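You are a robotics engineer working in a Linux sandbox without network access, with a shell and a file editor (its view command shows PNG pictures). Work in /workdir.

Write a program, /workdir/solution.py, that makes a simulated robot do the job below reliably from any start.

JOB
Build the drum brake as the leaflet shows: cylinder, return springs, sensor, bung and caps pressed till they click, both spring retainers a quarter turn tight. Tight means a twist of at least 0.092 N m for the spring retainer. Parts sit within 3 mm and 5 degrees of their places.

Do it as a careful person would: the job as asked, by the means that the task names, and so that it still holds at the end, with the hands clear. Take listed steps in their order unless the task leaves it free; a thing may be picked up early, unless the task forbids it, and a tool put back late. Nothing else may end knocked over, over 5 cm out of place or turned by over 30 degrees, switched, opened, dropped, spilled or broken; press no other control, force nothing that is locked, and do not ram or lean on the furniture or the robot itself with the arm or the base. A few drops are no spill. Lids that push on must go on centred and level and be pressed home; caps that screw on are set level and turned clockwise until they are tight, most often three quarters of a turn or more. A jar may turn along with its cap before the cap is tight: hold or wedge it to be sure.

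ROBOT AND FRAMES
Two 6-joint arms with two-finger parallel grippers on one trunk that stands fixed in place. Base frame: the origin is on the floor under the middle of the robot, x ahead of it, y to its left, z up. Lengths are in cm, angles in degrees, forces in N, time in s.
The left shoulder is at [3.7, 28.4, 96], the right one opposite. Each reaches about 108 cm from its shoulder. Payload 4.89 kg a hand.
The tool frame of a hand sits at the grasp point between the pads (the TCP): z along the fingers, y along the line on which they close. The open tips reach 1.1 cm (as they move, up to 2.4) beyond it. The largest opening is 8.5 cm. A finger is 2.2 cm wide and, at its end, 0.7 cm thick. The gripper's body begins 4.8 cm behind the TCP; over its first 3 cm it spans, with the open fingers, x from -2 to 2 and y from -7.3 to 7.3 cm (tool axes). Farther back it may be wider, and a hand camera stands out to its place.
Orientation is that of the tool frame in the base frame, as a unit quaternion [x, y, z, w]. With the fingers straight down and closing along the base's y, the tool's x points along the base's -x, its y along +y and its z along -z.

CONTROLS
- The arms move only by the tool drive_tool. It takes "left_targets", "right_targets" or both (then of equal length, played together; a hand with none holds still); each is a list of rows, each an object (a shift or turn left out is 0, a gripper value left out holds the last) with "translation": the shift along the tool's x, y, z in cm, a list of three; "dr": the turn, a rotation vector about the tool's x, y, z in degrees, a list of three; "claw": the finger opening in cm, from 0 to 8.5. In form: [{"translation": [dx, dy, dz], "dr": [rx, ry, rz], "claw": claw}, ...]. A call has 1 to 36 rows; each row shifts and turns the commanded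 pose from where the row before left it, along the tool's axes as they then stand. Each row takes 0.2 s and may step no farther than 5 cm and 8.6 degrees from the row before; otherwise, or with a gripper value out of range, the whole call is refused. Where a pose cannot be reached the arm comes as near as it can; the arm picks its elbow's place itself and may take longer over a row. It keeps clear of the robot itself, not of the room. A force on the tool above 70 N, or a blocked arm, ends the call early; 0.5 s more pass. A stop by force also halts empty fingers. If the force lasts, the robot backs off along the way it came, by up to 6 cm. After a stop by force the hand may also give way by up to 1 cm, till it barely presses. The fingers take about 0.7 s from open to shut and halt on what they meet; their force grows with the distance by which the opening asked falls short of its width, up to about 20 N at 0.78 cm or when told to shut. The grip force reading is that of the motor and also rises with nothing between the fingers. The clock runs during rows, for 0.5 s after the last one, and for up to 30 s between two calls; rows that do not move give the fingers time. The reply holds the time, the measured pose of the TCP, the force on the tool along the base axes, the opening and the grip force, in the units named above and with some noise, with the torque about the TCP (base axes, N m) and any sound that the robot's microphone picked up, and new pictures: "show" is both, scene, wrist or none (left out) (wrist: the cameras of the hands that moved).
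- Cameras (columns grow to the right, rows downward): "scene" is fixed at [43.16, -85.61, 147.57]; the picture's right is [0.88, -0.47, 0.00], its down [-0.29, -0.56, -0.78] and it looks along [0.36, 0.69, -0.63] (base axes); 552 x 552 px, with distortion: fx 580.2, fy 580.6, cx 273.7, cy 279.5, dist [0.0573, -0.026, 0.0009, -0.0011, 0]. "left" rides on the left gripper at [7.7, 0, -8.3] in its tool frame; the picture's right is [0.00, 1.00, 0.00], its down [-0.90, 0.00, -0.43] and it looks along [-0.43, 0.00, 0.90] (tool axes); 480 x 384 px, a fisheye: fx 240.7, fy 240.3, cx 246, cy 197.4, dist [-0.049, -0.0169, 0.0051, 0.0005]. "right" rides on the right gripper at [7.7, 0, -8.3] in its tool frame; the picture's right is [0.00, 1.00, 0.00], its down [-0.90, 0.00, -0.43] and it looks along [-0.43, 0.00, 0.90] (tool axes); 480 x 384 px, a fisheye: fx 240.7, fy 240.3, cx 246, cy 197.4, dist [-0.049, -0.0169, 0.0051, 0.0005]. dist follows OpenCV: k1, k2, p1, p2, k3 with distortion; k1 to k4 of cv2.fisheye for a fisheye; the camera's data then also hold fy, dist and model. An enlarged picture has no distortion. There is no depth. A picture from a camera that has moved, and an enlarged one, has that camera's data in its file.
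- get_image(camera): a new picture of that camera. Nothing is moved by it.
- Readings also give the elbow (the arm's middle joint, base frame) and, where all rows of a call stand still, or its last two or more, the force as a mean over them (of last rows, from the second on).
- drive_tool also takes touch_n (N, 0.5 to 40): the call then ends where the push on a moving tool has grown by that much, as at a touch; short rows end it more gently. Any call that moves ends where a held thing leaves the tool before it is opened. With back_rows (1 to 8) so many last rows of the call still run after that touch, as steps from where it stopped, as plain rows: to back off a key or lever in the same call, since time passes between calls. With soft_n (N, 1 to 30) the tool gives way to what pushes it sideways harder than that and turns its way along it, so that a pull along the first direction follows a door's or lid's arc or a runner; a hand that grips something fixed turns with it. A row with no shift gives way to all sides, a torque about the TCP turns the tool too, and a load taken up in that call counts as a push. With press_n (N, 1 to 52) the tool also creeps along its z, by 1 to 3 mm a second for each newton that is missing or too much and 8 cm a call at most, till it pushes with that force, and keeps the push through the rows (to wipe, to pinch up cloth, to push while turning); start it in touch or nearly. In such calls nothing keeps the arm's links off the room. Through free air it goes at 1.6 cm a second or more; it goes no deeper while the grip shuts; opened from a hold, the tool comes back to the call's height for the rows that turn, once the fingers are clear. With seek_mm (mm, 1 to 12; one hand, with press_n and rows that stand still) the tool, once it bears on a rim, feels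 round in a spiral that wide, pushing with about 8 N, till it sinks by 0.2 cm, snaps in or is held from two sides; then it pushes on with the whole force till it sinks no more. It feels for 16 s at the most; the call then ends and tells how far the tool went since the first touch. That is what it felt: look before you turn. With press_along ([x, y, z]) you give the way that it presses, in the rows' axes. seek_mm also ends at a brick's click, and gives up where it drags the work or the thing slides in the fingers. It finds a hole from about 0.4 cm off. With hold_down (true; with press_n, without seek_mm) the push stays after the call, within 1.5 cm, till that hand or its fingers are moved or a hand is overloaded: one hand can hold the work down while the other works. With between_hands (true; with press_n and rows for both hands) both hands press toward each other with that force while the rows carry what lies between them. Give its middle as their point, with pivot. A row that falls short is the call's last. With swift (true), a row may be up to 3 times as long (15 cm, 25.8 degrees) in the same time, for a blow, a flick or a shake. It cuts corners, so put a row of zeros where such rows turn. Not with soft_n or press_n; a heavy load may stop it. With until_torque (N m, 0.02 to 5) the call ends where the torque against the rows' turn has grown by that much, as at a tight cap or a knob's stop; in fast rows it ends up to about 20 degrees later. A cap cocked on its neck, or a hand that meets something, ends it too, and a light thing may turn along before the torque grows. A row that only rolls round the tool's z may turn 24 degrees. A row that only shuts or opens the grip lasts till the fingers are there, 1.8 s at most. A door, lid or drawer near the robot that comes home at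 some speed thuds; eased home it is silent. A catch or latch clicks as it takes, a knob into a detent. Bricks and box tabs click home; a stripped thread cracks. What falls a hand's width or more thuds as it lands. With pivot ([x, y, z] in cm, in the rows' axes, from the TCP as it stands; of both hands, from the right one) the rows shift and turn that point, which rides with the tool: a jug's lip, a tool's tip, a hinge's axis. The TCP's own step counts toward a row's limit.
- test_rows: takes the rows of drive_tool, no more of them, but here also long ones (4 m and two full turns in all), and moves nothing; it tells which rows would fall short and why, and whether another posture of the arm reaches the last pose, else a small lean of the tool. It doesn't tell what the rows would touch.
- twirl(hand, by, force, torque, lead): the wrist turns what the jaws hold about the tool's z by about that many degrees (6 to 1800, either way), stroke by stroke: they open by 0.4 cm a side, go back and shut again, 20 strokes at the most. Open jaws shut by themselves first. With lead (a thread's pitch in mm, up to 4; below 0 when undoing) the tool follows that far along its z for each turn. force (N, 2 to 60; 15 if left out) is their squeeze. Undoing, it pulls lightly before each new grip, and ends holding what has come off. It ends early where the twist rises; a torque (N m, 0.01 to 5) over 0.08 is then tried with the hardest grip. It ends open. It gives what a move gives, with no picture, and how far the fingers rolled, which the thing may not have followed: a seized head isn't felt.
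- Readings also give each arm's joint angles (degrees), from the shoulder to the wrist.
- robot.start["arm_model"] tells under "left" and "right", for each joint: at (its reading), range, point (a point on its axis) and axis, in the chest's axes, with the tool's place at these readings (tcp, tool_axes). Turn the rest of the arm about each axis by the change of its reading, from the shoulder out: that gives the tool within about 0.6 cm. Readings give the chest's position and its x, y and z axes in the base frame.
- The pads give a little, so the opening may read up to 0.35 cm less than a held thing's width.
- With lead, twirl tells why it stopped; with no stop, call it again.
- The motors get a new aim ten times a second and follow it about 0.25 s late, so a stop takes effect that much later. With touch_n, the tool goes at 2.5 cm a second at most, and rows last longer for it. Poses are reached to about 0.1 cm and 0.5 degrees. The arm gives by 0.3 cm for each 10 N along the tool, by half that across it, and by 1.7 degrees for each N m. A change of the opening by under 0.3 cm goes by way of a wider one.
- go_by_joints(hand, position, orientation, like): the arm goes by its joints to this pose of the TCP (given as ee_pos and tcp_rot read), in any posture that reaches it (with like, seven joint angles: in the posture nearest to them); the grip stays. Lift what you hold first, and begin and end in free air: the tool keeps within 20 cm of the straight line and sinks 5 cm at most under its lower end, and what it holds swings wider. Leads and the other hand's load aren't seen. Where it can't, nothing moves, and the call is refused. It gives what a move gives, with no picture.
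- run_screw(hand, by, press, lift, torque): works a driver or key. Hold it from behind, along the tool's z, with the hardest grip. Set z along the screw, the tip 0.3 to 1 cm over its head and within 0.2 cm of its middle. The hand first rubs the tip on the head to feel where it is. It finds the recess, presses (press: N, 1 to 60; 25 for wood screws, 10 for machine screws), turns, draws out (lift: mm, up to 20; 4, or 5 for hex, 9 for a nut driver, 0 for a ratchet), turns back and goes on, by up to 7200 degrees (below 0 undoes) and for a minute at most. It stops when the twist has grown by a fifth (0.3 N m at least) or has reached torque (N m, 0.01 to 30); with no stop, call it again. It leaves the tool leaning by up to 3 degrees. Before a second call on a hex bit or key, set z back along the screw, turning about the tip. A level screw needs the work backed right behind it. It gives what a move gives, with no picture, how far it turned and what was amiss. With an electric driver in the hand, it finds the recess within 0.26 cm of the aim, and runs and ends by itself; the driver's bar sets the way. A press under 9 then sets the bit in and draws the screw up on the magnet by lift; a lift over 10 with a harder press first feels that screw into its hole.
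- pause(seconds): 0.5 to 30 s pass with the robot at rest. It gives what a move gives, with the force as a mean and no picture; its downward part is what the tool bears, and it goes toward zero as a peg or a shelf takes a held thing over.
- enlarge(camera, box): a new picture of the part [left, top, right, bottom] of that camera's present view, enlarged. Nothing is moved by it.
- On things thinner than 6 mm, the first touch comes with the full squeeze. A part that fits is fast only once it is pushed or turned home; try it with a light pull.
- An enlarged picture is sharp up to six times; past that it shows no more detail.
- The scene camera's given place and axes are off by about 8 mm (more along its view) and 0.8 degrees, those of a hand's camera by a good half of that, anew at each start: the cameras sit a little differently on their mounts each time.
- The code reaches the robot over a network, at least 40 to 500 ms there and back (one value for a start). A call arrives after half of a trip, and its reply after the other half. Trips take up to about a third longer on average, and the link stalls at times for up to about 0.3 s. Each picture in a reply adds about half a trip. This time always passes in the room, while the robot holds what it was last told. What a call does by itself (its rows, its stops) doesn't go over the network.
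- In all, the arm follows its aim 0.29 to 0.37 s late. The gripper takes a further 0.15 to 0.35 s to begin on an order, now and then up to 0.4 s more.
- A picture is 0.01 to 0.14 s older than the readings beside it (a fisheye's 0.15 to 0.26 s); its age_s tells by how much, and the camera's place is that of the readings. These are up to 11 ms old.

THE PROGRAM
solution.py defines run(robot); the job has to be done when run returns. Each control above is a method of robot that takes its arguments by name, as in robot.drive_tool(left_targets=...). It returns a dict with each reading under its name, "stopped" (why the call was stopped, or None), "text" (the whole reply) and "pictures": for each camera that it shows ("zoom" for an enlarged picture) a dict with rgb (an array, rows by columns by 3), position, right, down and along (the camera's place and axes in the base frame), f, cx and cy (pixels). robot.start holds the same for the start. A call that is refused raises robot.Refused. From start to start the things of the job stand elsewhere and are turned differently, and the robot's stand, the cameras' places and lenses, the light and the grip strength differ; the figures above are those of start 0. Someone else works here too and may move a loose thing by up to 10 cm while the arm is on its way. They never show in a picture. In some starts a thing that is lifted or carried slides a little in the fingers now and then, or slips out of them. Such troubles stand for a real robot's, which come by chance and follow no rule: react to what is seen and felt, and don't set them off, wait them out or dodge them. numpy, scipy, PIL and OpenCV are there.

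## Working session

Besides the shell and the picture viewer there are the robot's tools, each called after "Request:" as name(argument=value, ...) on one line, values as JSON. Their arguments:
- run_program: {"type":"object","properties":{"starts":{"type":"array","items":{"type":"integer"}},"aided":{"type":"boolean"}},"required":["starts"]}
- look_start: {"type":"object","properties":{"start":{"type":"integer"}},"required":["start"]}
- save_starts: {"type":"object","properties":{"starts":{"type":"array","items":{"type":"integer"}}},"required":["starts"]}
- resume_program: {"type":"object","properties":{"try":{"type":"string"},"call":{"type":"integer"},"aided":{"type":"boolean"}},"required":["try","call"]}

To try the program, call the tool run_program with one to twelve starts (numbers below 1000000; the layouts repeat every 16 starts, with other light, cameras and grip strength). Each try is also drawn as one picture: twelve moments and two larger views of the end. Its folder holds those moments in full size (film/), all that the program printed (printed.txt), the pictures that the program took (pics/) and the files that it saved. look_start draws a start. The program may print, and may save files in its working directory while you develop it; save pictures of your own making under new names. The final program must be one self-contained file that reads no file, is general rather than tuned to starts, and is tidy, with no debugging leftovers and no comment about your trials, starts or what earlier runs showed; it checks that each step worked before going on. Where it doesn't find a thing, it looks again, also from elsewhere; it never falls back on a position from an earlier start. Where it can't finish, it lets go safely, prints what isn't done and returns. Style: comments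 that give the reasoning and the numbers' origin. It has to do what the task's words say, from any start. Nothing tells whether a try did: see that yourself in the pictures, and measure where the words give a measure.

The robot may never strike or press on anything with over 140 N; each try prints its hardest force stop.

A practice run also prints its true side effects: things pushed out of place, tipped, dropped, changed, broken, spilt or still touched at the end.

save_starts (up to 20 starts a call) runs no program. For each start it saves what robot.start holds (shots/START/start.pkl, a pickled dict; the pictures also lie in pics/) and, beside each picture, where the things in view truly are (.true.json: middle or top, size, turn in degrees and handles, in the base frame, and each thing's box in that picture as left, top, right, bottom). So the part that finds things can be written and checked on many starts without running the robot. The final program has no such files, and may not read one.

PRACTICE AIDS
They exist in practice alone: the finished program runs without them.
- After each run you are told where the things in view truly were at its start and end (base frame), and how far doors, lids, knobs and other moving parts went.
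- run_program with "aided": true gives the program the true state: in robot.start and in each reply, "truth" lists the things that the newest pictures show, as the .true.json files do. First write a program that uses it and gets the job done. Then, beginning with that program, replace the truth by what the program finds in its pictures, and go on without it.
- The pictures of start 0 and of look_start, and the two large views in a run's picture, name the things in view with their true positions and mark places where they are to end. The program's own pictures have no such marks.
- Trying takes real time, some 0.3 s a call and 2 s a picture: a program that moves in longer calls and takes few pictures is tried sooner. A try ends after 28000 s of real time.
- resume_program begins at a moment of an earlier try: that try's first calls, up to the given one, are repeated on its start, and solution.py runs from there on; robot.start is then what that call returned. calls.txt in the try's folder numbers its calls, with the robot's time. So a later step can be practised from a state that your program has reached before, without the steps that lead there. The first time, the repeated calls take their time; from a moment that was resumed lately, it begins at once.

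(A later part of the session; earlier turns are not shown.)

```bash
cd /workdir; cat src/d_vision.py src/f_calibration.py src/g_search.py
```

```text
# ---------------------------------------------------------------------------- pictures

class View:
    """A picture with the pose of its camera."""

    def __init__(self, picture, eye):
        self.rgb, self.eye = picture.get('rgb'), eye
        self.f = np.array([picture['f'], picture.get('fy', picture['f'])])
        self.c = np.array([picture['cx'], picture['cy']])
        self.fisheye = picture['dist'] if picture.get('model') == 'fisheye' else None
        self.tool = None   # the pose of the hand that took it
        self.cast = None   # the chroma of the bench's beige as this camera shows it
        self.screens = []  # (body, pose) of the hands, which may stand in the line of sight

    def project(self, points):
        local = (np.asarray(points) - self.eye.p) @ self.eye.R
        if self.fisheye is None:
            return local[..., :2] / np.maximum(local[..., 2:], 0.1) * self.f + self.c
        off = np.maximum(norm(local[..., :2]), 1e-9)
        theta = np.arctan2(off, local[..., 2])
        bent = theta * np.polyval([*self.fisheye[::-1], 1], theta ** 2)
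        return local[..., :2] * (bent / off)[..., None] * self.f + self.c

    def ray(self, pixels):
        flat = (np.asarray(pixels) - self.c) / self.f
        return unit(np.concatenate([flat, np.ones_like(flat[..., :1])], -1) @ self.eye.R.T)

    def on_level(self, pixels, height):
        ray = self.ray(pixels)
        return self.eye.p + ray * (height - self.eye.p[2]) / ray[..., 2:]

    def shows(self, points, border=3):
        pixels = self.project(points)
        return ((pixels > border) & (pixels < np.array(self.rgb.shape[1::-1]) - 1 - border)).all(-1)

    def pixel_size(self, point):
        return (point - self.eye.p) @ self.eye.R[:, 2] / self.f[0]

    def sample(self, image, points):
        """Values of an image of this view at a two-dimensional array of points."""
        return cv2.remap(image, self.project(points).astype(np.float32), None, cv2.INTER_LINEAR)

    def field(self):
        return edge_field(self.rgb)

    def tints(self):
        """For each pixel, the place of its colour in TINTS. The bounds lie halfway between the parts' colours."""
        rgb = cv2.GaussianBlur(self.rgb, (0, 0), 0.8)
        red, yellow = np.moveaxis(chroma(rgb) - self.cast, -1, 0)
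        glaring = rgb[..., 0] > 235
        return np.select([red - yellow > 0.5, red > 0.33, (red < -0.3) & (yellow > 0), red + yellow < -0.38,
                          yellow > 0.29 - 0.25 * glaring, rgb.max(2) < 0.42 * np.percentile(rgb[::9, ::9], 80)],
                         range(1, len(TINTS))).astype(np.uint8)

    def tint_match(self, kind, pose):
        """From 0 to 1, how well the colours within the outline suit this kind; for a stack of poses too."""
        pixels = self.project(pose(kind.body.core[:60])).round().astype(int)
        seen = self.tints[np.clip(pixels[..., 1], 0, len(self.tints) - 1), np.clip(pixels[..., 0], 0, len(self.tints) - 1)]
        plain = (seen == 0) | (seen >= TINTS.index('yellow'))  # bare steel mirrors a yellow wall or a dark hand
        own = seen == TINTS.index(kind.tint) if kind.tint else plain
        return np.minimum(own.mean(-1) / (0.2 if kind.round and kind.tint else 0.6), 1) * (own | plain).mean(-1)

    def explained(self, kind, pose):
        """The share of the picture's edges within a part's outline that its shape, or its coil, accounts for."""
        body = kind.body
        pixel = self.pixel_size(pose(body.centre))
        inside, edges = (self.project(pose(p)).round().astype(int)
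                         for p in (body.core, body.visible_edges(pose.inv(self.eye.p), 1000)[0]))
        low, high = np.clip([edges.min(0), edges.max(0) + 1], 0, len(self.rgb))
        if (high - low).min() < 5:
            return 1.0

        def within(pixels, length):
            blank = np.ones((high - low)[::-1], np.uint8)
            blank[tuple((pixels[((pixels >= low) & (pixels < high)).all(1)] - low).T[::-1])] = 0
            return cv2.distanceTransform(blank, cv2.DIST_L2, 3) < length

        window = np.s_[low[1]:high[1], low[0]:high[0]]
        strength = np.clip(norm(self.field[window]) - 1.5, 0, 4) * within(inside, 0.1 / pixel)
        known = within(edges, max(0.09 / pixel, 1.6))
        if kind.tint:
            known |= within(np.argwhere(self.tints[window].T == TINTS.index(kind.tint)) + low, max(0.09 / pixel, 1.6))
        faint = 1.5 / pixel
        return (strength[known].sum() + faint) / (strength.sum() + faint)


TINTS = [None, 'red', 'orange', 'green', 'blue', 'yellow', 'black']


def chroma(rgb):
    """Red over green and green over blue, as logarithms."""
    return -np.diff(np.log(rgb + np.float32(10)))


def edge_field(rgb, shown=..., blur=1.1):
    """Colour edges as vectors at twice the gradient's angle; a length of 1 is a just clear edge.

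    The logarithm makes the contrast independent of the exposure. Most of any picture is plain,
    so the median gradient tells its grain.
    """
    image = cv2.GaussianBlur(np.log(rgb.astype(np.float32) + 30), (0, 0), blur)
    gx, gy = cv2.Scharr(image, -1, 1, 0, scale=1 / 32), cv2.Scharr(image, -1, 0, 1, scale=1 / 32)
    third = np.full((1, 3), 1 / 3, np.float32)
    a, b = cv2.transform(gx * gx - gy * gy, third), cv2.transform(2 * gx * gy, third)
    slope = np.sqrt(cv2.magnitude(a, b)) + 1e-9
    clear = max(0.008, 4 * float(np.median(slope[shown][::7])))
    return cv2.merge([a, b]) / (slope * clear)[..., None]


def variants(kind, pose):
    """Poses that a fit would not find its way to from this one: slid, rolled, tipped, or turned end for end."""
    tipped = [turn(way, degrees) for degrees in (20, 45) for way in bearing(np.arange(0, 360, 60) + degrees)]
    if kind.bar:
        return ([pose @ Pose(R=turn(X, roll)) for roll in range(0, 360, 20)] + [pose @ Pose(R=turn(Z, 180))]
                + [pose @ Pose(along * X) for along in (-1.2, -0.6, 0.6, 1.2)])
    if kind in SHOES:
        return [pose @ Pose(R=turn(Z, degrees)) for degrees in (0, -4, 4, -8, 8, -12, 12, -16, 16)]
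    if kind.round:
        tipped += [turn(X, 180) @ R for R in [np.eye(3), *tipped[6:]]]
    else:
        tipped = [turn(kind.grips[0].b - kind.grips[0].a, roll) for roll in (-45, -20, 20, 45)] + tipped[:6]
    return [pose] + [pose @ Pose().turned(R, kind.body.centre) for R in tipped]


class Probes:
    """Short search lines across a body's edges in one view, with the picture edges they cross."""

    def __init__(self, body, pose, view, reach, screens, most):
        eye = view.eye.p
        place, direction, weight = body.visible_edges(pose.inv(eye), most)
        points, direction = pose(place), direction @ pose.R.T
        across = np.cross(direction, unit(points - eye))
        self.wanted = weight @ norm(across)
        keep = view.shows(points) & (norm(across) > 0.25)
        for other, where in [*screens, *view.screens]:
            keep[keep] = ~other.hides(where.inv(points[keep]), where.inv(eye), 9)
        self.place, self.start = place[keep], points[keep]
        self.weight, self.across = (weight * norm(across))[keep], unit(across[keep])
        self.pixel = view.pixel_size(pose(body.centre))
        count = int(np.clip(reach / self.pixel, 4, 30))
        shifts = np.linspace(-reach, reach, 2 * count + 1)
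        self.shift = np.tile(shifts[1:-1], (len(self.start), 1))
        self.strength = np.zeros_like(self.shift)
        if not keep.any():
            return
        run = unit(view.project(self.start + 0.01 * direction[keep]) - view.project(self.start))
        doubled = np.c_[run[:, 1] ** 2 - run[:, 0] ** 2, -2 * run[:, 0] * run[:, 1]]
        field = view.sample(view.field, self.start[:, None] + shifts[:, None] * self.across[:, None])
        size = norm(field) + 1e-6
        profile = size * np.maximum(np.einsum('ijk,ik->ij', field, doubled) / size, 0) ** 3
        before, here, after = profile[:, :-2], profile[:, 1:-1], profile[:, 2:]
        peak = (here > before) & (here >= after)
        self.shift += peak * (after - before) / np.maximum(2 * here - before - after, 1e-6) * reach / count / 2
        self.strength = peak * here

    def match(self, pose, spread):
        """For each line: how far off the picture's edge is, how much that counts, and how well it is met."""
        spread = max(spread, 1.1 * self.pixel)
        off = self.shift - np.einsum('ij,ij->i', pose(self.place) - self.start, self.across)[:, None]
        near = np.exp(-0.5 * (off / spread) ** 2)
        clear = self.strength ** 2 / (1 + self.strength ** 2)
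        pull = near * clear * np.sqrt(np.minimum(self.strength, 9))  # of two edges, prefer the stronger
        total = pull.sum(1)
        return (pull * off).sum(1) / (total + 1e-9), self.weight * total / (total + 0.25), (near * clear).max(1)


class Fit:
    """The pose near a guess at which a body's edges lie best on those of the views.

    score is the share of the expected edges that the pictures show, weakest the same for the
    worst view, seen the share that nothing hides. belief is (pose, axes, give): a pose that is
    known beforehand, to within so many cm and degrees along and about these axes.
    """

    def __init__(self, body, pose, views, reaches=(0.4, 0.15, 0.08), screens=(), belief=None, most=200):
        for reach in reaches:
            self.probes = [Probes(body, pose, view, reach, screens, most) for view in views]
            for spread in np.geomspace(reach / 2, reach / 6, 5):
                pose = self.improved(body, pose, spread, belief)
        self.pose, self.centre = pose, body.centre
        met = np.array([p.match(pose, 0.03)[2] @ p.weight for p in self.probes])
        weight = np.array([p.weight.sum() for p in self.probes])
        self.score = met.sum() / (weight.sum() + 1)
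        self.weakest = ((met + 3 * self.score) / (weight + 3)).min()
        self.seen = weight.sum() / sum(p.wanted for p in self.probes)

    def misfit(self, pose):
        """Six numbers whose squares add up to how much worse the edges would lie at that pose."""
        off = np.r_[pose(self.centre) - self.pose(self.centre), np.radians(rotvec(pose.R @ self.pose.R.T))]
        return off @ np.linalg.cholesky(self.normal)

    def improved(self, body, pose, spread, belief):
        """One Gauss-Newton step; a little damping stills what the views leave open."""
        centre = pose(body.centre)
        normal = np.diag([0.1] * 3 + [0.02] * 3)
        target = np.zeros(6)
        for probes in self.probes:
            off, weight, _ = probes.match(pose, spread)
            rows = np.c_[probes.across, np.cross(pose(probes.place) - centre, probes.across)]
            normal += rows.T @ (rows * weight[:, None])
            target += rows.T @ (off * weight)
        self.normal = normal.copy()
        if belief:
            known, axes, give = belief
            # edge errors go together along an edge, so one sample counts as good to only 1 mm
            rows = np.kron(np.eye(2), axes.T) * (0.1 / np.r_[give[:3], np.radians(give[3:])])[:, None]
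            off = np.r_[known(body.centre) - centre, np.radians(rotvec(known.R @ pose.R.T))]
            normal += rows.T @ rows
            target += rows.T @ rows @ off
        step = np.linalg.solve(normal, target)
        return pose.turned(from_rotvec(np.degrees(step[3:])), centre).shifted(step[:3])


def right_way_round(kind, pose, views):
    """A strut fits almost as well end for end, so its thin star wheel is looked for by itself at both ends."""
    def wheel(at):
        return Fit(STAR_WHEEL, at, views, (0.15,), [(STRUT_ROD, at)], (at, np.eye(3), (0.02,) * 3 + (0.2,) * 3)).score

    other = pose @ Pose(R=turn(Z, 180))
    return other if kind is STRUT and wheel(other) > wheel(pose) + 0.1 else pose


# ---------------------------------------------------------------------------- calibration

WORK_HEIGHT = 77  # about that of a plate on a bench; it only aims the first look


def find_hub(view, near, span):
    """Where, on the level of this point and within the span of it, the view shows the bright hub and its washers."""
    scale, half = 10, 4
    pattern = np.zeros((2 * half * scale + 1,) * 2, np.float32)
    for x, y, radius in [(0, 0, 1.2), *lattice((-1.7, 1.7), (-1.7, 1.7), [0.53])]:
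        cv2.circle(pattern, (round((half + x) * scale), round((half + y) * scale)), round(radius * scale), 1, -1)
    steps = np.arange(-(span + half) * scale, (span + half) * scale + 1) / scale
    points = near + lattice(steps, steps, [0]).reshape(len(steps), -1, 3)
    grey = np.log(view.sample(view.rgb, points).mean(2, dtype=np.float32) + 30)
    likeness = cv2.matchTemplate(grey, pattern, cv2.TM_CCOEFF_NORMED)
    likeness *= view.shows(points)[half * scale:-half * scale, half * scale:-half * scale]
    i, j = np.unravel_index(likeness.argmax(), likeness.shape)
    return points[i + half * scale, j + half * scale] if likeness.max() > 0.45 else None


def nudged(pose, by):
    return pose @ Pose(by[:3], from_rotvec(by[3:]))


def calibrate(arms, brake, fits, height=None):
    """The cameras' poses on their hands and the plate's pose that agree with fits of the plate in views from both."""
    def poses(x):
        rise = x[14] if height is None else height - brake.p[2]
        return ({arm: nudged(arm.mount, own) for arm, own in zip(arms, x[:12].reshape(2, 6))},
                nudged(brake, np.r_[x[12:14], rise, 0, 0, x[15]]))

    def misfits(x):
        mounts, plate = poses(x)
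        return np.concatenate([0.05 * x[:12]] + [fit.misfit(view.eye @ (view.tool @ mounts[arm]).inv @ plate)
                                                 for arm, view, fit in fits])

    return poses(least_squares(misfits, np.zeros(16), loss='soft_l1', f_scale=0.2).x)


def sight_plate(arms):
    """The plate's pose, roughly: looked for from well above the bench, straight ahead and then to either side."""
    sky = Relief.level(WORK_HEIGHT + 15)
    for arm in arms:
        arm.park(sky)
    for aside, arm in itertools.product((0, 20), arms):
        middle = np.array([82, aside * arm.side, WORK_HEIGHT])
        arm.travel(Pose(middle + (-12, 10 * arm.side, 31), turn(Y, 170)), sky, rest=2)
        hub = find_hub(arm.look(middle + lattice((-13, 13), (-18, 18), [0])), middle, 16)
        if hub is not None:
            return Pose(hub, turn(Z, -90))
    raise Trouble('the backing plate was not found')


def locate_plate(arms):
    """The plate's pose. It also serves as the target by which the cameras are calibrated, to a tenth of their given error."""
    brake, fits = sight_plate(arms), []
    sky = Relief.level(brake.p[2] + 6)
    for arm in arms:
        # distance, azimuth, elevation, spin and off: from all round, and in all parts of the picture
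        for distance, azimuth, elevation, spin, off in (
                (30, -20, 60, -20, 5), (23, -20, 50, -20, 40), (30, -70, 50, -70, 15), (21, -80, 60, -90, 30),
                (30, 0, 72, 60, 0), (23, 35, 50, 35, 35), (19, 10, 70, 40, -10)):
            sight = sight_line(azimuth * arm.side, elevation)
            arm.travel(arm.aimed(brake.p, distance, sight, 90 + spin * arm.side, off), sky, rest=2)
            view = arm.look(ball(brake.p, 12.8 if distance > 25 else 7))
            hub = find_hub(view, brake.p, 4)
            if hub is not None:
                fit = Fit(PLATE, Pose(hub, brake.R), [view], (0.9, 0.4, 0.15, 0.08), most=900)
                fits += [(arm, view, fit)] * int(fit.score > 0.4)
        if sum(seer is arm for seer, _, _ in fits) < 5:
            raise Trouble('the backing plate was not seen well enough')
    brake = calibrate(arms, brake, fits)[1]
    # Views from above can hardly tell a higher plate from a longer hand; a touch on the hub can.
    on_hub = Pose(brake.p + (HUB_TOP + tip_reach(0)) * Z, DOWN)
    arm = min(arms, key=lambda one: one.posture(on_hub)[0])
    arm.travel(on_hub.shifted(Z), sky, claw=0)
    if not arm.move(on_hub.shifted(-Z), pace=0.1, touch_n=2.5)['stopped']:
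        raise Trouble('the hub was not felt where it was seen')
    arm.press(-Z, 4, rows=5)
    mounts, brake = calibrate(arms, brake, fits, arm.pose.p[2] - HUB_TOP - tip_reach(0))
    arm.move(on_hub.shifted(10 * Z))
    for arm in arms:
        arm.mount = mounts[arm]
    return brake


# ---------------------------------------------------------------------------- searching pictures

class Chart:
    """The edges of a steep view, mapped on to a level and sorted by their direction, for sliding sketches over."""

    SCALE, WAYS = 12, 8  # cells to a cm, directions

    def __init__(self, view, middle, half, known=(), blank=lambda points, eye: np.zeros(points.shape[:2], bool)):
        """known are the things whose edges count for little, blank tells the points where nothing is sought."""
        self.view, self.middle, self.half = view, middle, 5 * int(half / 5 + 1)  # so that every stride fits
        self.spreads = {}
        steps = np.arange(2 * self.half * self.SCALE) / self.SCALE - self.half
        pixels = 1 / (self.SCALE * view.pixel_size(middle))
        smooth = cv2.GaussianBlur(view.rgb, (0, 0), 0.35 * pixels)
        strips = (middle + lattice(some, steps, [0]).reshape(len(some), -1, 3) for some in np.array_split(steps, 10))
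        rgb, shown, blanked = map(np.vstack, zip(*[
            (view.sample(smooth, points), view.shows(points, 3 + 2 * pixels), blank(points, view.eye.p)) for points in strips]))
        field = edge_field(rgb, shown, blur=0.8)
        size, way = norm(field), heading(field)
        clear = (shown & ~blanked) * size ** 2 / (1 + size ** 2)
        self.layers = np.array([np.uint8(255 * clear * np.maximum(np.cos(np.radians(way - 360 * k / self.WAYS)), 0) ** 1.5)
                                for k in range(self.WAYS)])
        taken = np.zeros_like(self.layers)
        for body, pose in known:
            place, direction, _ = body.visible_edges(pose.inv(view.eye.p), len(body.edges))
            ways, cells = self.locate(pose(place), direction @ pose.R.T)
            inside = ((cells >= 0) & (cells < len(steps))).all(1)
            for k in (-1, 0, 1):
                taken[(ways[inside] + k) % self.WAYS, *cells[inside].T] = 1
        for layer, marks in zip(self.layers, taken):
            layer[cv2.dilate(marks, np.ones((5, 5), np.uint8)) > 0] = 70

    def locate(self, points, directions):
        """The layers and cells in which these bits of edge appear."""
        eye = self.view.eye.p
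        here, there = (eye + (p - eye) * (self.middle[2] - eye[2]) / (p - eye)[..., 2:]
                       for p in (points, points + 0.01 * directions))
        ways = np.round(-2 * heading(there - here) * self.WAYS / 360).astype(int) % self.WAYS
        return ways, np.round(((here - self.middle)[..., :2] + self.half) * self.SCALE).astype(int)

    def spread(self, stride):
        """The layers widened to bridge the stride, and dealt out so that each stride is one step in memory."""
        if stride not in self.spreads:
            near, far = (cv2.getStructuringElement(cv2.MORPH_ELLIPSE, (n, n)) for n in (stride - 1 | 1, stride + 1 | 1))
            wide = np.array([cv2.addWeighted(cv2.dilate(a, near), 0.4, cv2.dilate(a, far), 0.6, 0) for a in self.layers])
            size = wide.shape[1] // stride
            self.spreads[stride] = wide.reshape(self.WAYS, size, stride, size, stride).transpose(0, 2, 4, 1, 3).copy()
        return self.spreads[stride]

    def clearness(self, points, directions):
        ways, cells = self.locate(points, directions)
        whole, phase = np.divmod(np.clip(cells, 0, self.layers.shape[1] - 1).T, 3)
        return self.spread(3)[ways.T, *phase, *whole].T / 255

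    def guesses(self, kind, span):
        """(likeness, pose) of the best matches within the span, in x and y, of the middle; the poses hang on the level."""
        body = kind.body
        stride = int(np.clip(1.6 + body.radius / 3, 2, 5))
        for rest in kind.rests:
            upright = kind.round and abs(rest[2, 2]) > 0.99
            count = 1 if upright else int(np.clip(np.pi * body.radius * self.SCALE / stride * 1.3, 24, 120))
            turns = np.array([turn(Z, 360 * i / count) @ rest for i in range(count)])
            # a tall thing looks different in each corner of the picture, a flat one much the same
            blocks = np.ceil(np.multiply(span, np.ptp(body.skin @ rest[2]) / (7 * stride))).astype(int)
            half = np.divide(span, blocks)
            for at in lattice(*[(2 * np.arange(n) + 1 - n) * h for n, h in zip(blocks, half)], [0]):
                for likeness, pose in self.slide(body, turns, self.middle + at, half, stride):
                    yield likeness - kind.oddness(pose), pose

    def slide(self, body, turns, middle, half, stride):
        poses = Pose(middle - turns @ body.centre, turns)
        sights = np.round(6 * unit(self.view.eye.p - middle) @ turns).astype(int)
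        place, direction = np.array([body.sketch(tuple(sight)) for sight in sights]).swapaxes(0, 1)
        ways, cells = self.locate(poses(place), direction @ turns.swapaxes(1, 2))
        steps = np.ceil(half * self.SCALE / stride).astype(int)
        whole, phase = np.divmod(cells - steps * stride, stride)
        windows = np.lib.stride_tricks.sliding_window_view(self.spread(stride), 2 * steps + 1, (3, 4))
        sums = np.array([windows[w, *p.T, *c.T].sum(0, np.uint16) for w, p, c in zip(ways, phase, whole)])
        best = sums.max(0) / (255 * ways.shape[1])
        for i, j in np.argwhere((best > 0.45) & (best == ndimage.maximum_filter(best, 9))):
            yield best[i, j], poses[sums[:, i, j].argmax()].shifted(np.r_[((i, j) - steps) * stride / self.SCALE, 0])


def find_leaflet(charts, brake):
    """The stand's pose: first the line of its lower edge, then where along it the two sides are."""
    def likeness(poses, lines):
        points = np.vstack([stations(a, b, 0.7) for a, b in lines])
        directions = np.vstack([stations(a, b, 0.7) * 0 + unit(b - a) for a, b in lines])
        return np.concatenate([np.max([chart.clearness(some(points), directions @ some.R.swapaxes(1, 2))
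                                       for chart in charts], 0).mean(1) for some in poses.batches()])

    grid = lattice([0], np.arange(13, 34, 0.15), [BENCH], np.arange(-20, 20, 0.5))
    poses = Pose(brake(grid[:, :3]), brake.R @ frame(bearing(grid[:, 3] + 90), Z))
    poses = poses[np.argsort(-likeness(poses, [(-12 * X, 12 * X)]))[:60]]
    poses = stacked([pose @ Pose(x * X) for pose in poses for x in np.arange(-16, 16, 0.2)])
    ends = -LEAFLET_HALF * X, LEAFLET_HALF * X
    scores = likeness(poses, [ends] + [(end, end + 10 * way) for end in ends for way in (Y, LEAFLET_SLOPE @ Y)])
    return poses[scores.argmax()] if scores.max() > 0.3 else None
```

Request:
run_program(starts=[64,65,66,67,68,69,70,72], aided=true)

```text
start 64: the program ran to its end; ended at 2736 s after 1126 calls; force stops 0; side effects: none; picture: runs/039_start64/film.png
truly, at the start (base frame, cm): brake piston middle [77.3, 47.5, 75.2], turned 116.0 degrees; brake piston middle [61.2, 45.0, 75.2], turned -76.0 degrees; silver brake shoe middle [83.1, 12.5, 75.9], turned -99.0 degrees; blue brake shoe middle [73.5, -14.8, 75.9], turned -130.0 degrees; adjuster strut middle [79.5, 36.5, 76.7], turned -90.0 degrees; yellow hold-down spring middle [85.7, -58.2, 75.1], turned 80.0 degrees; yellow hold-down spring middle [93.4, -19.8, 75.1], turned -131.0 degrees; handbrake lever middle [103.8, -40.3, 74.6], turned 40.0 degrees; adjuster pawl middle [89.6, -36.8, 75.3], turned 86.0 degrees; wheel cylinder middle [101.3, 30.0, 76.1], turned -99.0 degrees; red return spring middle [83.6, 36.2, 75.5], turned -96.0 degrees; green return spring middle [95.4, 43.6, 75.2], turned -157.0 degrees; spring retainer middle [73.6, -50.9, 74.4], turned 51.0 degrees; spring retainer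 middle [77.7, -28.1, 74.4], turned 73.0 degrees; white pivot cap middle [87.8, -51.7, 74.5], turned -141.0 degrees; white pivot cap middle [92.4, -50.2, 74.5], turned 119.0 degrees
truly, at the end (base frame, cm): brake piston middle [89.3, 2.1, 78.9], turned 90.0 degrees; brake piston middle [89.3, -3.1, 79.7], turned -90.0 degrees; silver brake shoe middle [80.0, 5.3, 79.3], turned -90.0 degrees; blue brake shoe middle [80.0, -7.4, 79.2], turned -90.0 degrees; adjuster strut middle [83.4, -1.0, 79.6], turned -90.0 degrees; yellow hold-down spring middle [79.7, -10.2, 80.4], turned 162.0 degrees; yellow hold-down spring middle [79.6, 8.2, 80.5], turned -85.0 degrees; handbrake lever middle [80.6, -7.0, 79.9], turned -90.0 degrees; adjuster pawl middle [83.8, 5.3, 80.0], turned -90.0 degrees; wheel cylinder middle [89.3, -0.8, 78.6], turned -90.0 degrees; red return spring middle [86.1, -1.0, 79.6], turned 91.0 degrees; green return spring middle [73.9, -1.0, 79.6], turned -92.0 degrees; spring retainer middle [79.7, -10.2, 82.0], turned -8.0 degrees; spring retainer middle [79.7, 8.2, 82.0], turned 172.0 degrees; white pivot cap middle [85.2, 7.5, 81.2], turned -44.0 degrees; white pivot cap middle [85.3, -9.4, 81.0], turned -74.0 degrees

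start 65: the program ran to its end; ended at 1870 s after 734 calls; force stops 0; side effects: none; picture: runs/039_start65/film.png
truly, at the start (base frame, cm): brake piston middle [66.2, 12.3, 75.2], turned 118.0 degrees; brake piston middle [63.1, -4.3, 75.2], turned 18.0 degrees; silver brake shoe middle [81.5, 4.9, 75.9], turned -106.0 degrees; blue brake shoe middle [80.8, -27.9, 75.9], turned -79.0 degrees; adjuster strut middle [80.2, 25.7, 75.8], turned -3.0 degrees; yellow hold-down spring middle [65.2, -61.9, 75.1], turned -32.0 degrees; yellow hold-down spring middle [60.6, -32.6, 75.1], turned 2.0 degrees; handbrake lever middle [79.5, -43.9, 75.6], turned 172.0 degrees; adjuster pawl middle [65.9, -47.0, 74.7], turned 36.0 degrees; wheel cylinder middle [100.8, 28.8, 76.1], turned -13.0 degrees; red return spring middle [70.8, 34.4, 75.8], turned 35.0 degrees; green return spring middle [96.5, 17.8, 74.9], turned 100.0 degrees; spring retainer middle [76.5, -61.9, 74.4], turned 59.0 degrees; spring retainer middle [86.3, -39.0, 75.0], turned -1.0 degrees; white pivot cap middle [76.3, -56.4, 74.5], turned 46.0 degrees; white pivot cap middle [88.9, -45.2, 75.5], turned 90.0 degrees
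truly, at the end (base frame, cm): brake piston middle [89.3, -13.5, 79.1], turned -90.0 degrees; brake piston middle [89.3, -8.5, 79.1], turned 90.0 degrees; silver brake shoe middle [79.9, -4.7, 79.2], turned -90.0 degrees; blue brake shoe middle [80.0, -17.3, 79.2], turned -90.0 degrees; adjuster strut middle [83.4, -11.0, 79.4], turned -90.0 degrees; yellow hold-down spring middle [79.7, -20.3, 80.4], turned 59.0 degrees; yellow hold-down spring middle [79.6, -1.8, 80.4], turned 75.0 degrees; handbrake lever middle [80.6, -17.0, 79.9], turned -90.0 degrees; adjuster pawl middle [83.8, -4.9, 79.9], turned -89.0 degrees; wheel cylinder middle [89.3, -11.0, 78.4], turned -90.0 degrees; red return spring middle [86.1, -11.0, 79.5], turned 90.0 degrees; green return spring middle [73.9, -11.0, 79.5], turned 90.0 degrees; spring retainer middle [79.7, -20.2, 82.0], turned -15.0 degrees; spring retainer middle [79.7, -1.8, 82.0], turned 154.0 degrees; white pivot cap middle [85.2, -2.7, 81.0], turned 173.0 degrees; white pivot cap middle [85.3, -19.4, 81.0], turned -142.0 degrees

start 66: the program ran to its end; ended at 2160 s after 810 calls; force stops 0; side effects: none; picture: runs/039_start66/film.png
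truly, at the start (base frame, cm): brake piston middle [61.5, 22.4, 75.2], turned 86.0 degrees; brake piston middle [70.5, 44.5, 75.2], turned 71.0 degrees; silver brake shoe middle [73.5, 12.9, 75.9], turned -96.0 degrees; blue brake shoe middle [79.5, -28.3, 75.9], turned -85.0 degrees; adjuster strut middle [79.8, 29.6, 76.2], turned -24.0 degrees; yellow hold-down spring middle [86.0, -55.5, 75.1], turned -96.0 degrees; yellow hold-down spring middle [71.7, -55.8, 75.1], turned 65.0 degrees; handbrake lever middle [105.2, -43.5, 74.6], turned 68.0 degrees; adjuster pawl middle [96.0, -28.8, 74.3], turned -53.0 degrees; wheel cylinder middle [65.2, 43.4, 76.1], turned -69.0 degrees; red return spring middle [99.7, 33.7, 75.1], turned -143.0 degrees; green return spring middle [82.1, 36.8, 75.8], turned -169.0 degrees; spring retainer middle [75.1, -49.7, 75.4], turned -10.0 degrees; spring retainer middle [69.5, -45.5, 75.4], turned -97.0 degrees; white pivot cap middle [61.4, -23.4, 74.5], turned -161.0 degrees; white pivot cap middle [62.3, -31.4, 74.5], turned -19.0 degrees
truly, at the end (base frame, cm): brake piston middle [89.3, -3.5, 79.1], turned 90.0 degrees; brake piston middle [89.3, -8.5, 79.1], turned -89.0 degrees; silver brake shoe middle [80.0, 0.3, 79.2], turned -90.0 degrees; blue brake shoe middle [80.1, -12.3, 79.2], turned -90.0 degrees; adjuster strut middle [83.5, -6.0, 79.4], turned -89.0 degrees; yellow hold-down spring middle [79.7, 3.1, 80.4], turned 177.0 degrees; yellow hold-down spring middle [79.7, -15.2, 80.4], turned 177.0 degrees; handbrake lever middle [80.7, -12.0, 79.9], turned -90.0 degrees; adjuster pawl middle [83.8, 0.1, 79.9], turned -89.0 degrees; wheel cylinder middle [89.3, -6.0, 78.4], turned 90.0 degrees; red return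 spring middle [86.1, -6.0, 79.5], turned 90.0 degrees; green return spring middle [73.9, -6.0, 79.5], turned 90.0 degrees; spring retainer middle [79.7, -15.2, 82.0], turned -75.0 degrees; spring retainer middle [79.7, 3.2, 82.0], turned -157.0 degrees; white pivot cap middle [85.4, -14.5, 81.1], turned -163.0 degrees; white pivot cap middle [85.2, 2.4, 81.0], turned 64.0 degrees

start 67: the program ran to its end; ended at 1674 s after 694 calls; force stops 0; side effects: none; picture: runs/039_start67/film.png
truly, at the start (base frame, cm): brake piston middle [81.5, 52.0, 75.3], turned 77.0 degrees; brake piston middle [84.4, 35.4, 76.2], turned -32.0 degrees; silver brake shoe middle [83.0, 20.0, 75.9], turned -94.0 degrees; blue brake shoe middle [82.6, -10.5, 75.9], turned -91.0 degrees; adjuster strut middle [62.8, 27.2, 74.8], turned 124.0 degrees; yellow hold-down spring middle [89.6, -34.6, 76.1], turned 52.0 degrees; yellow hold-down spring middle [66.9, 1.8, 75.1], turned -80.0 degrees; handbrake lever middle [84.8, -49.3, 74.6], turned 57.0 degrees; adjuster pawl middle [74.9, -31.9, 75.3], turned 152.0 degrees; wheel cylinder middle [69.9, 55.5, 76.1], turned 55.0 degrees; red return spring middle [98.2, 44.6, 74.9], turned -80.0 degrees; green return spring middle [88.7, 49.7, 75.4], turned -139.0 degrees; spring retainer middle [66.2, -20.8, 74.4], turned -71.0 degrees; spring retainer middle [98.2, -32.1, 74.4], turned 5.0 degrees; white pivot cap middle [66.9, -15.8, 74.5], turned 129.0 degrees; white pivot cap middle [89.6, -25.1, 75.5], turned -12.0 degrees
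truly, at the end (base frame, cm): brake piston middle [89.3, 1.5, 79.1], turned -90.0 degrees; brake piston middle [89.3, 6.5, 79.1], turned 90.0 degrees; silver brake shoe middle [80.0, 10.3, 79.2], turned -90.0 degrees; blue brake shoe middle [80.1, -2.4, 79.2], turned -91.0 degrees; adjuster strut middle [83.5, 3.9, 79.4], turned -90.0 degrees; yellow hold-down spring middle [79.7, -5.3, 80.4], turned 167.0 degrees; yellow hold-down spring middle [79.7, 13.1, 80.4], turned 0.0 degrees; handbrake lever middle [80.6, -2.1, 79.9], turned -91.0 degrees; adjuster pawl middle [83.8, 10.1, 79.9], turned -90.0 degrees; wheel cylinder middle [89.3, 4.0, 78.4], turned -90.0 degrees; red return spring middle [86.1, 4.0, 79.5], turned -90.0 degrees; green return spring middle [73.9, 4.0, 79.5], turned 90.0 degrees; spring retainer middle [79.7, 13.2, 82.0], turned -142.0 degrees; spring retainer middle [79.7, -5.2, 82.0], turned -75.0 degrees; white pivot cap middle [85.3, 12.3, 81.0], turned 175.0 degrees; white pivot cap middle [85.3, -4.6, 81.0], turned -1.0 degrees

start 68: the program ran to its end; ended at 2405 s after 898 calls; force stops 0; side effects: none; picture: runs/039_start68/film.png
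truly, at the start (base frame, cm): brake piston middle [61.9, 24.2, 75.2], turned 158.0 degrees; brake piston middle [73.9, 38.0, 75.2], turned 158.0 degrees; silver brake shoe middle [64.4, -6.8, 75.9], turned -27.0 degrees; blue brake shoe middle [75.7, -27.3, 75.9], turned -94.0 degrees; adjuster strut middle [80.1, 15.6, 75.3], turned 121.0 degrees; yellow hold-down spring middle [61.9, -31.3, 75.1], turned 94.0 degrees; yellow hold-down spring middle [90.8, -35.6, 75.1], turned 133.0 degrees; handbrake lever middle [96.7, -63.4, 74.6], turned 103.0 degrees; adjuster pawl middle [66.2, -59.6, 74.3], turned 147.0 degrees; wheel cylinder middle [97.5, 23.7, 76.1], turned -17.0 degrees; red return spring middle [86.4, 33.7, 75.9], turned -102.0 degrees; green return spring middle [100.3, 14.3, 74.9], turned -88.0 degrees; spring retainer middle [78.6, -59.9, 74.4], turned -116.0 degrees; spring retainer middle [66.4, -36.2, 74.4], turned 0.0 degrees; white pivot cap middle [79.6, -51.3, 75.5], turned 124.0 degrees; orange speed sensor middle [63.7, 38.4, 76.0], turned 55.0 degrees
truly, at the end (base frame, cm): brake piston middle [89.3, -8.5, 79.1], turned 90.0 degrees; brake piston middle [89.3, -13.5, 79.1], turned -90.0 degrees; silver brake shoe middle [80.0, -4.7, 79.2], turned -90.0 degrees; blue brake shoe middle [80.0, -17.4, 79.2], turned -90.0 degrees; adjuster strut middle [83.5, -11.0, 79.4], turned -90.0 degrees; yellow hold-down spring middle [79.7, -1.9, 80.4], turned -155.0 degrees; yellow hold-down spring middle [79.7, -20.2, 80.4], turned -109.0 degrees; handbrake lever middle [80.6, -17.0, 79.9], turned -90.0 degrees; adjuster pawl middle [83.8, -4.9, 79.8], turned -89.0 degrees; wheel cylinder middle [89.3, -11.0, 78.4], turned -90.0 degrees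; red return spring middle [86.1, -11.0, 79.5], turned 90.0 degrees; green return spring middle [73.9, -11.0, 79.5], turned 90.0 degrees; spring retainer middle [79.7, -20.2, 82.0], turned 164.0 degrees; spring retainer middle [79.7, -1.8, 82.0], turned -74.0 degrees; white pivot cap middle [85.3, -19.5, 81.1], turned -180.0 degrees; white pivot cap middle [85.2, -2.6, 81.1], turned 61.0 degrees

start 69: the program ran to its end; ended at 2112 s after 720 calls; force stops 0; side effects: none; picture: runs/039_start69/film.png
truly, at the start (base frame, cm): brake piston middle [60.8, 24.7, 75.2], turned -138.0 degrees; brake piston middle [79.4, 28.7, 76.2], turned 72.0 degrees; silver brake shoe middle [72.0, 2.3, 75.9], turned -43.0 degrees; blue brake shoe middle [80.5, -24.4, 75.9], turned 85.0 degrees; adjuster strut middle [96.7, 26.0, 75.3], turned -135.0 degrees; yellow hold-down spring middle [66.7, -18.4, 75.1], turned 128.0 degrees; yellow hold-down spring middle [97.6, -22.7, 75.1], turned -149.0 degrees; handbrake lever middle [78.3, -59.2, 74.6], turned 96.0 degrees; adjuster pawl middle [96.7, -46.4, 75.7], turned 44.0 degrees; wheel cylinder middle [88.4, 38.0, 77.1], turned -108.0 degrees; red return spring middle [83.1, 40.2, 75.8], turned 94.0 degrees; green return spring middle [92.8, 10.7, 74.9], turned -97.0 degrees; spring retainer middle [69.5, -39.9, 75.4], turned -27.0 degrees; spring retainer middle [62.0, -27.3, 74.4], turned -49.0 degrees; white pivot cap middle [64.2, -42.5, 75.5], turned -60.0 degrees; white pivot cap middle [82.7, -38.6, 75.5], turned 131.0 degrees
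truly, at the end (base frame, cm): brake piston middle [89.3, -8.5, 79.1], turned -91.0 degrees; brake piston middle [89.3, -3.5, 79.1], turned 90.0 degrees; silver brake shoe middle [80.0, 0.3, 79.2], turned -90.0 degrees; blue brake shoe middle [80.1, -12.4, 79.2], turned -91.0 degrees; adjuster strut middle [83.5, -6.0, 79.4], turned -90.0 degrees; yellow hold-down spring middle [79.7, 3.1, 80.4], turned -158.0 degrees; yellow hold-down spring middle [79.8, -15.2, 80.4], turned -121.0 degrees; handbrake lever middle [80.7, -12.1, 79.9], turned -90.0 degrees; adjuster pawl middle [83.8, 0.1, 79.9], turned -89.0 degrees; wheel cylinder middle [89.3, -6.0, 78.4], turned 90.0 degrees; red return spring middle [86.1, -6.0, 79.5], turned -90.0 degrees; green return spring middle [73.9, -6.0, 79.5], turned 90.0 degrees; spring retainer middle [79.7, -15.2, 82.0], turned -85.0 degrees; spring retainer middle [79.7, 3.2, 82.0], turned -106.0 degrees; white pivot cap middle [85.2, 2.3, 81.0], turned 26.0 degrees; white pivot cap middle [85.4, -14.5, 81.0], turned -137.0 degrees

start 70: the program ran to its end; ended at 3247 s after 1287 calls; force stops 0; side effects: none; picture: runs/039_start70/film.png
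truly, at the start (base frame, cm): brake piston middle [75.7, 30.1, 76.2], turned -93.0 degrees; brake piston middle [61.9, 29.5, 75.2], turned 2.0 degrees; silver brake shoe middle [70.1, 14.9, 75.9], turned 109.0 degrees; blue brake shoe middle [81.5, -18.0, 75.9], turned -81.0 degrees; adjuster strut middle [100.8, 35.6, 74.8], turned 76.0 degrees; yellow hold-down spring middle [105.3, -27.7, 75.1], turned 19.0 degrees; yellow hold-down spring middle [90.7, -40.3, 76.1], turned 36.0 degrees; handbrake lever middle [105.5, -36.0, 74.6], turned 179.0 degrees; adjuster pawl middle [85.3, -51.6, 74.3], turned -124.0 degrees; wheel cylinder middle [92.5, 41.8, 77.1], turned 48.0 degrees; red return spring middle [75.9, 46.9, 74.9], turned 3.0 degrees; green return spring middle [89.0, 23.2, 74.9], turned 157.0 degrees; spring retainer middle [60.9, -39.9, 74.4], turned -172.0 degrees; spring retainer middle [72.6, -38.3, 75.4], turned 117.0 degrees; white pivot cap middle [70.5, -50.5, 74.5], turned -115.0 degrees; white pivot cap middle [80.3, -36.7, 75.5], turned -93.0 degrees
truly, at the end (base frame, cm): brake piston middle [89.3, 1.6, 79.1], turned 89.0 degrees; brake piston middle [89.3, -3.5, 79.1], turned -89.0 degrees; silver brake shoe middle [80.0, 5.4, 79.2], turned -91.0 degrees; blue brake shoe middle [80.1, -7.3, 79.2], turned -90.0 degrees; adjuster strut middle [83.5, -1.0, 79.4], turned -90.0 degrees; yellow hold-down spring middle [79.7, 8.2, 80.4], turned 69.0 degrees; yellow hold-down spring middle [79.7, -10.2, 80.4], turned -9.0 degrees; handbrake lever middle [105.5, -36.0, 74.6], turned 179.0 degrees; adjuster pawl middle [85.3, -51.6, 74.3], turned -124.0 degrees; wheel cylinder middle [89.3, -1.0, 78.4], turned 90.0 degrees; red return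 spring middle [86.1, -1.0, 79.5], turned 90.0 degrees; green return spring middle [73.9, -1.0, 79.5], turned 90.0 degrees; spring retainer middle [60.9, -39.9, 74.4], turned -172.0 degrees; spring retainer middle [79.7, 8.2, 82.0], turned -24.0 degrees; white pivot cap middle [70.5, -50.5, 74.5], turned -115.0 degrees; white pivot cap middle [80.3, -36.7, 75.5], turned -93.0 degrees

start 72: the program ran to its end; ended at 2083 s after 709 calls; force stops 0; side effects: none; picture: runs/039_start72/film.png
truly, at the start (base frame, cm): brake piston middle [85.9, 35.6, 76.3], turned -83.0 degrees; brake piston middle [76.8, 17.7, 75.2], turned -58.0 degrees; silver brake shoe middle [93.4, 11.4, 75.9], turned 31.0 degrees; blue brake shoe middle [81.7, -27.1, 75.9], turned -88.0 degrees; adjuster strut middle [70.5, 43.9, 74.8], turned 166.0 degrees; yellow hold-down spring middle [67.9, -5.3, 75.1], turned 175.0 degrees; yellow hold-down spring middle [99.6, -45.1, 76.1], turned 44.0 degrees; handbrake lever middle [89.0, -60.7, 74.6], turned -57.0 degrees; adjuster pawl middle [66.7, -37.5, 74.7], turned -1.0 degrees; wheel cylinder middle [86.9, 42.8, 76.1], turned -170.0 degrees; red return spring middle [95.4, 31.0, 75.5], turned 173.0 degrees; green return spring middle [105.0, 35.8, 74.9], turned 90.0 degrees; spring retainer middle [96.1, -28.9, 74.4], turned -43.0 degrees; spring retainer middle [73.1, -56.7, 74.4], turned 153.0 degrees; white pivot cap middle [92.8, -44.1, 75.5], turned -61.0 degrees; white pivot cap middle [67.1, -51.3, 74.5], turned -137.0 degrees
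truly, at the end (base frame, cm): brake piston middle [94.3, -8.5, 79.1], turned -90.0 degrees; brake piston middle [94.3, -3.5, 79.1], turned 90.0 degrees; silver brake shoe middle [85.0, 0.3, 79.2], turned -90.0 degrees; blue brake shoe middle [85.1, -12.3, 79.2], turned -90.0 degrees; adjuster strut middle [88.5, -6.0, 79.4], turned -90.0 degrees; yellow hold-down spring middle [84.6, 3.2, 80.4], turned 117.0 degrees; yellow hold-down spring middle [84.7, -15.2, 80.4], turned 98.0 degrees; handbrake lever middle [85.6, -11.9, 79.9], turned -90.0 degrees; adjuster pawl middle [88.8, 0.1, 79.9], turned -90.0 degrees; wheel cylinder middle [94.3, -6.0, 78.4], turned -90.0 degrees; red return spring middle [91.1, -6.0, 79.5], turned 90.0 degrees; green return spring middle [78.9, -6.0, 79.5], turned 90.0 degrees; spring retainer middle [84.7, 3.2, 82.0], turned -147.0 degrees; spring retainer middle [84.7, -15.2, 82.0], turned 102.0 degrees; white pivot cap middle [90.3, -14.4, 81.1], turned 93.0 degrees; white pivot cap middle [90.3, 2.4, 81.0], turned -38.0 degrees
```

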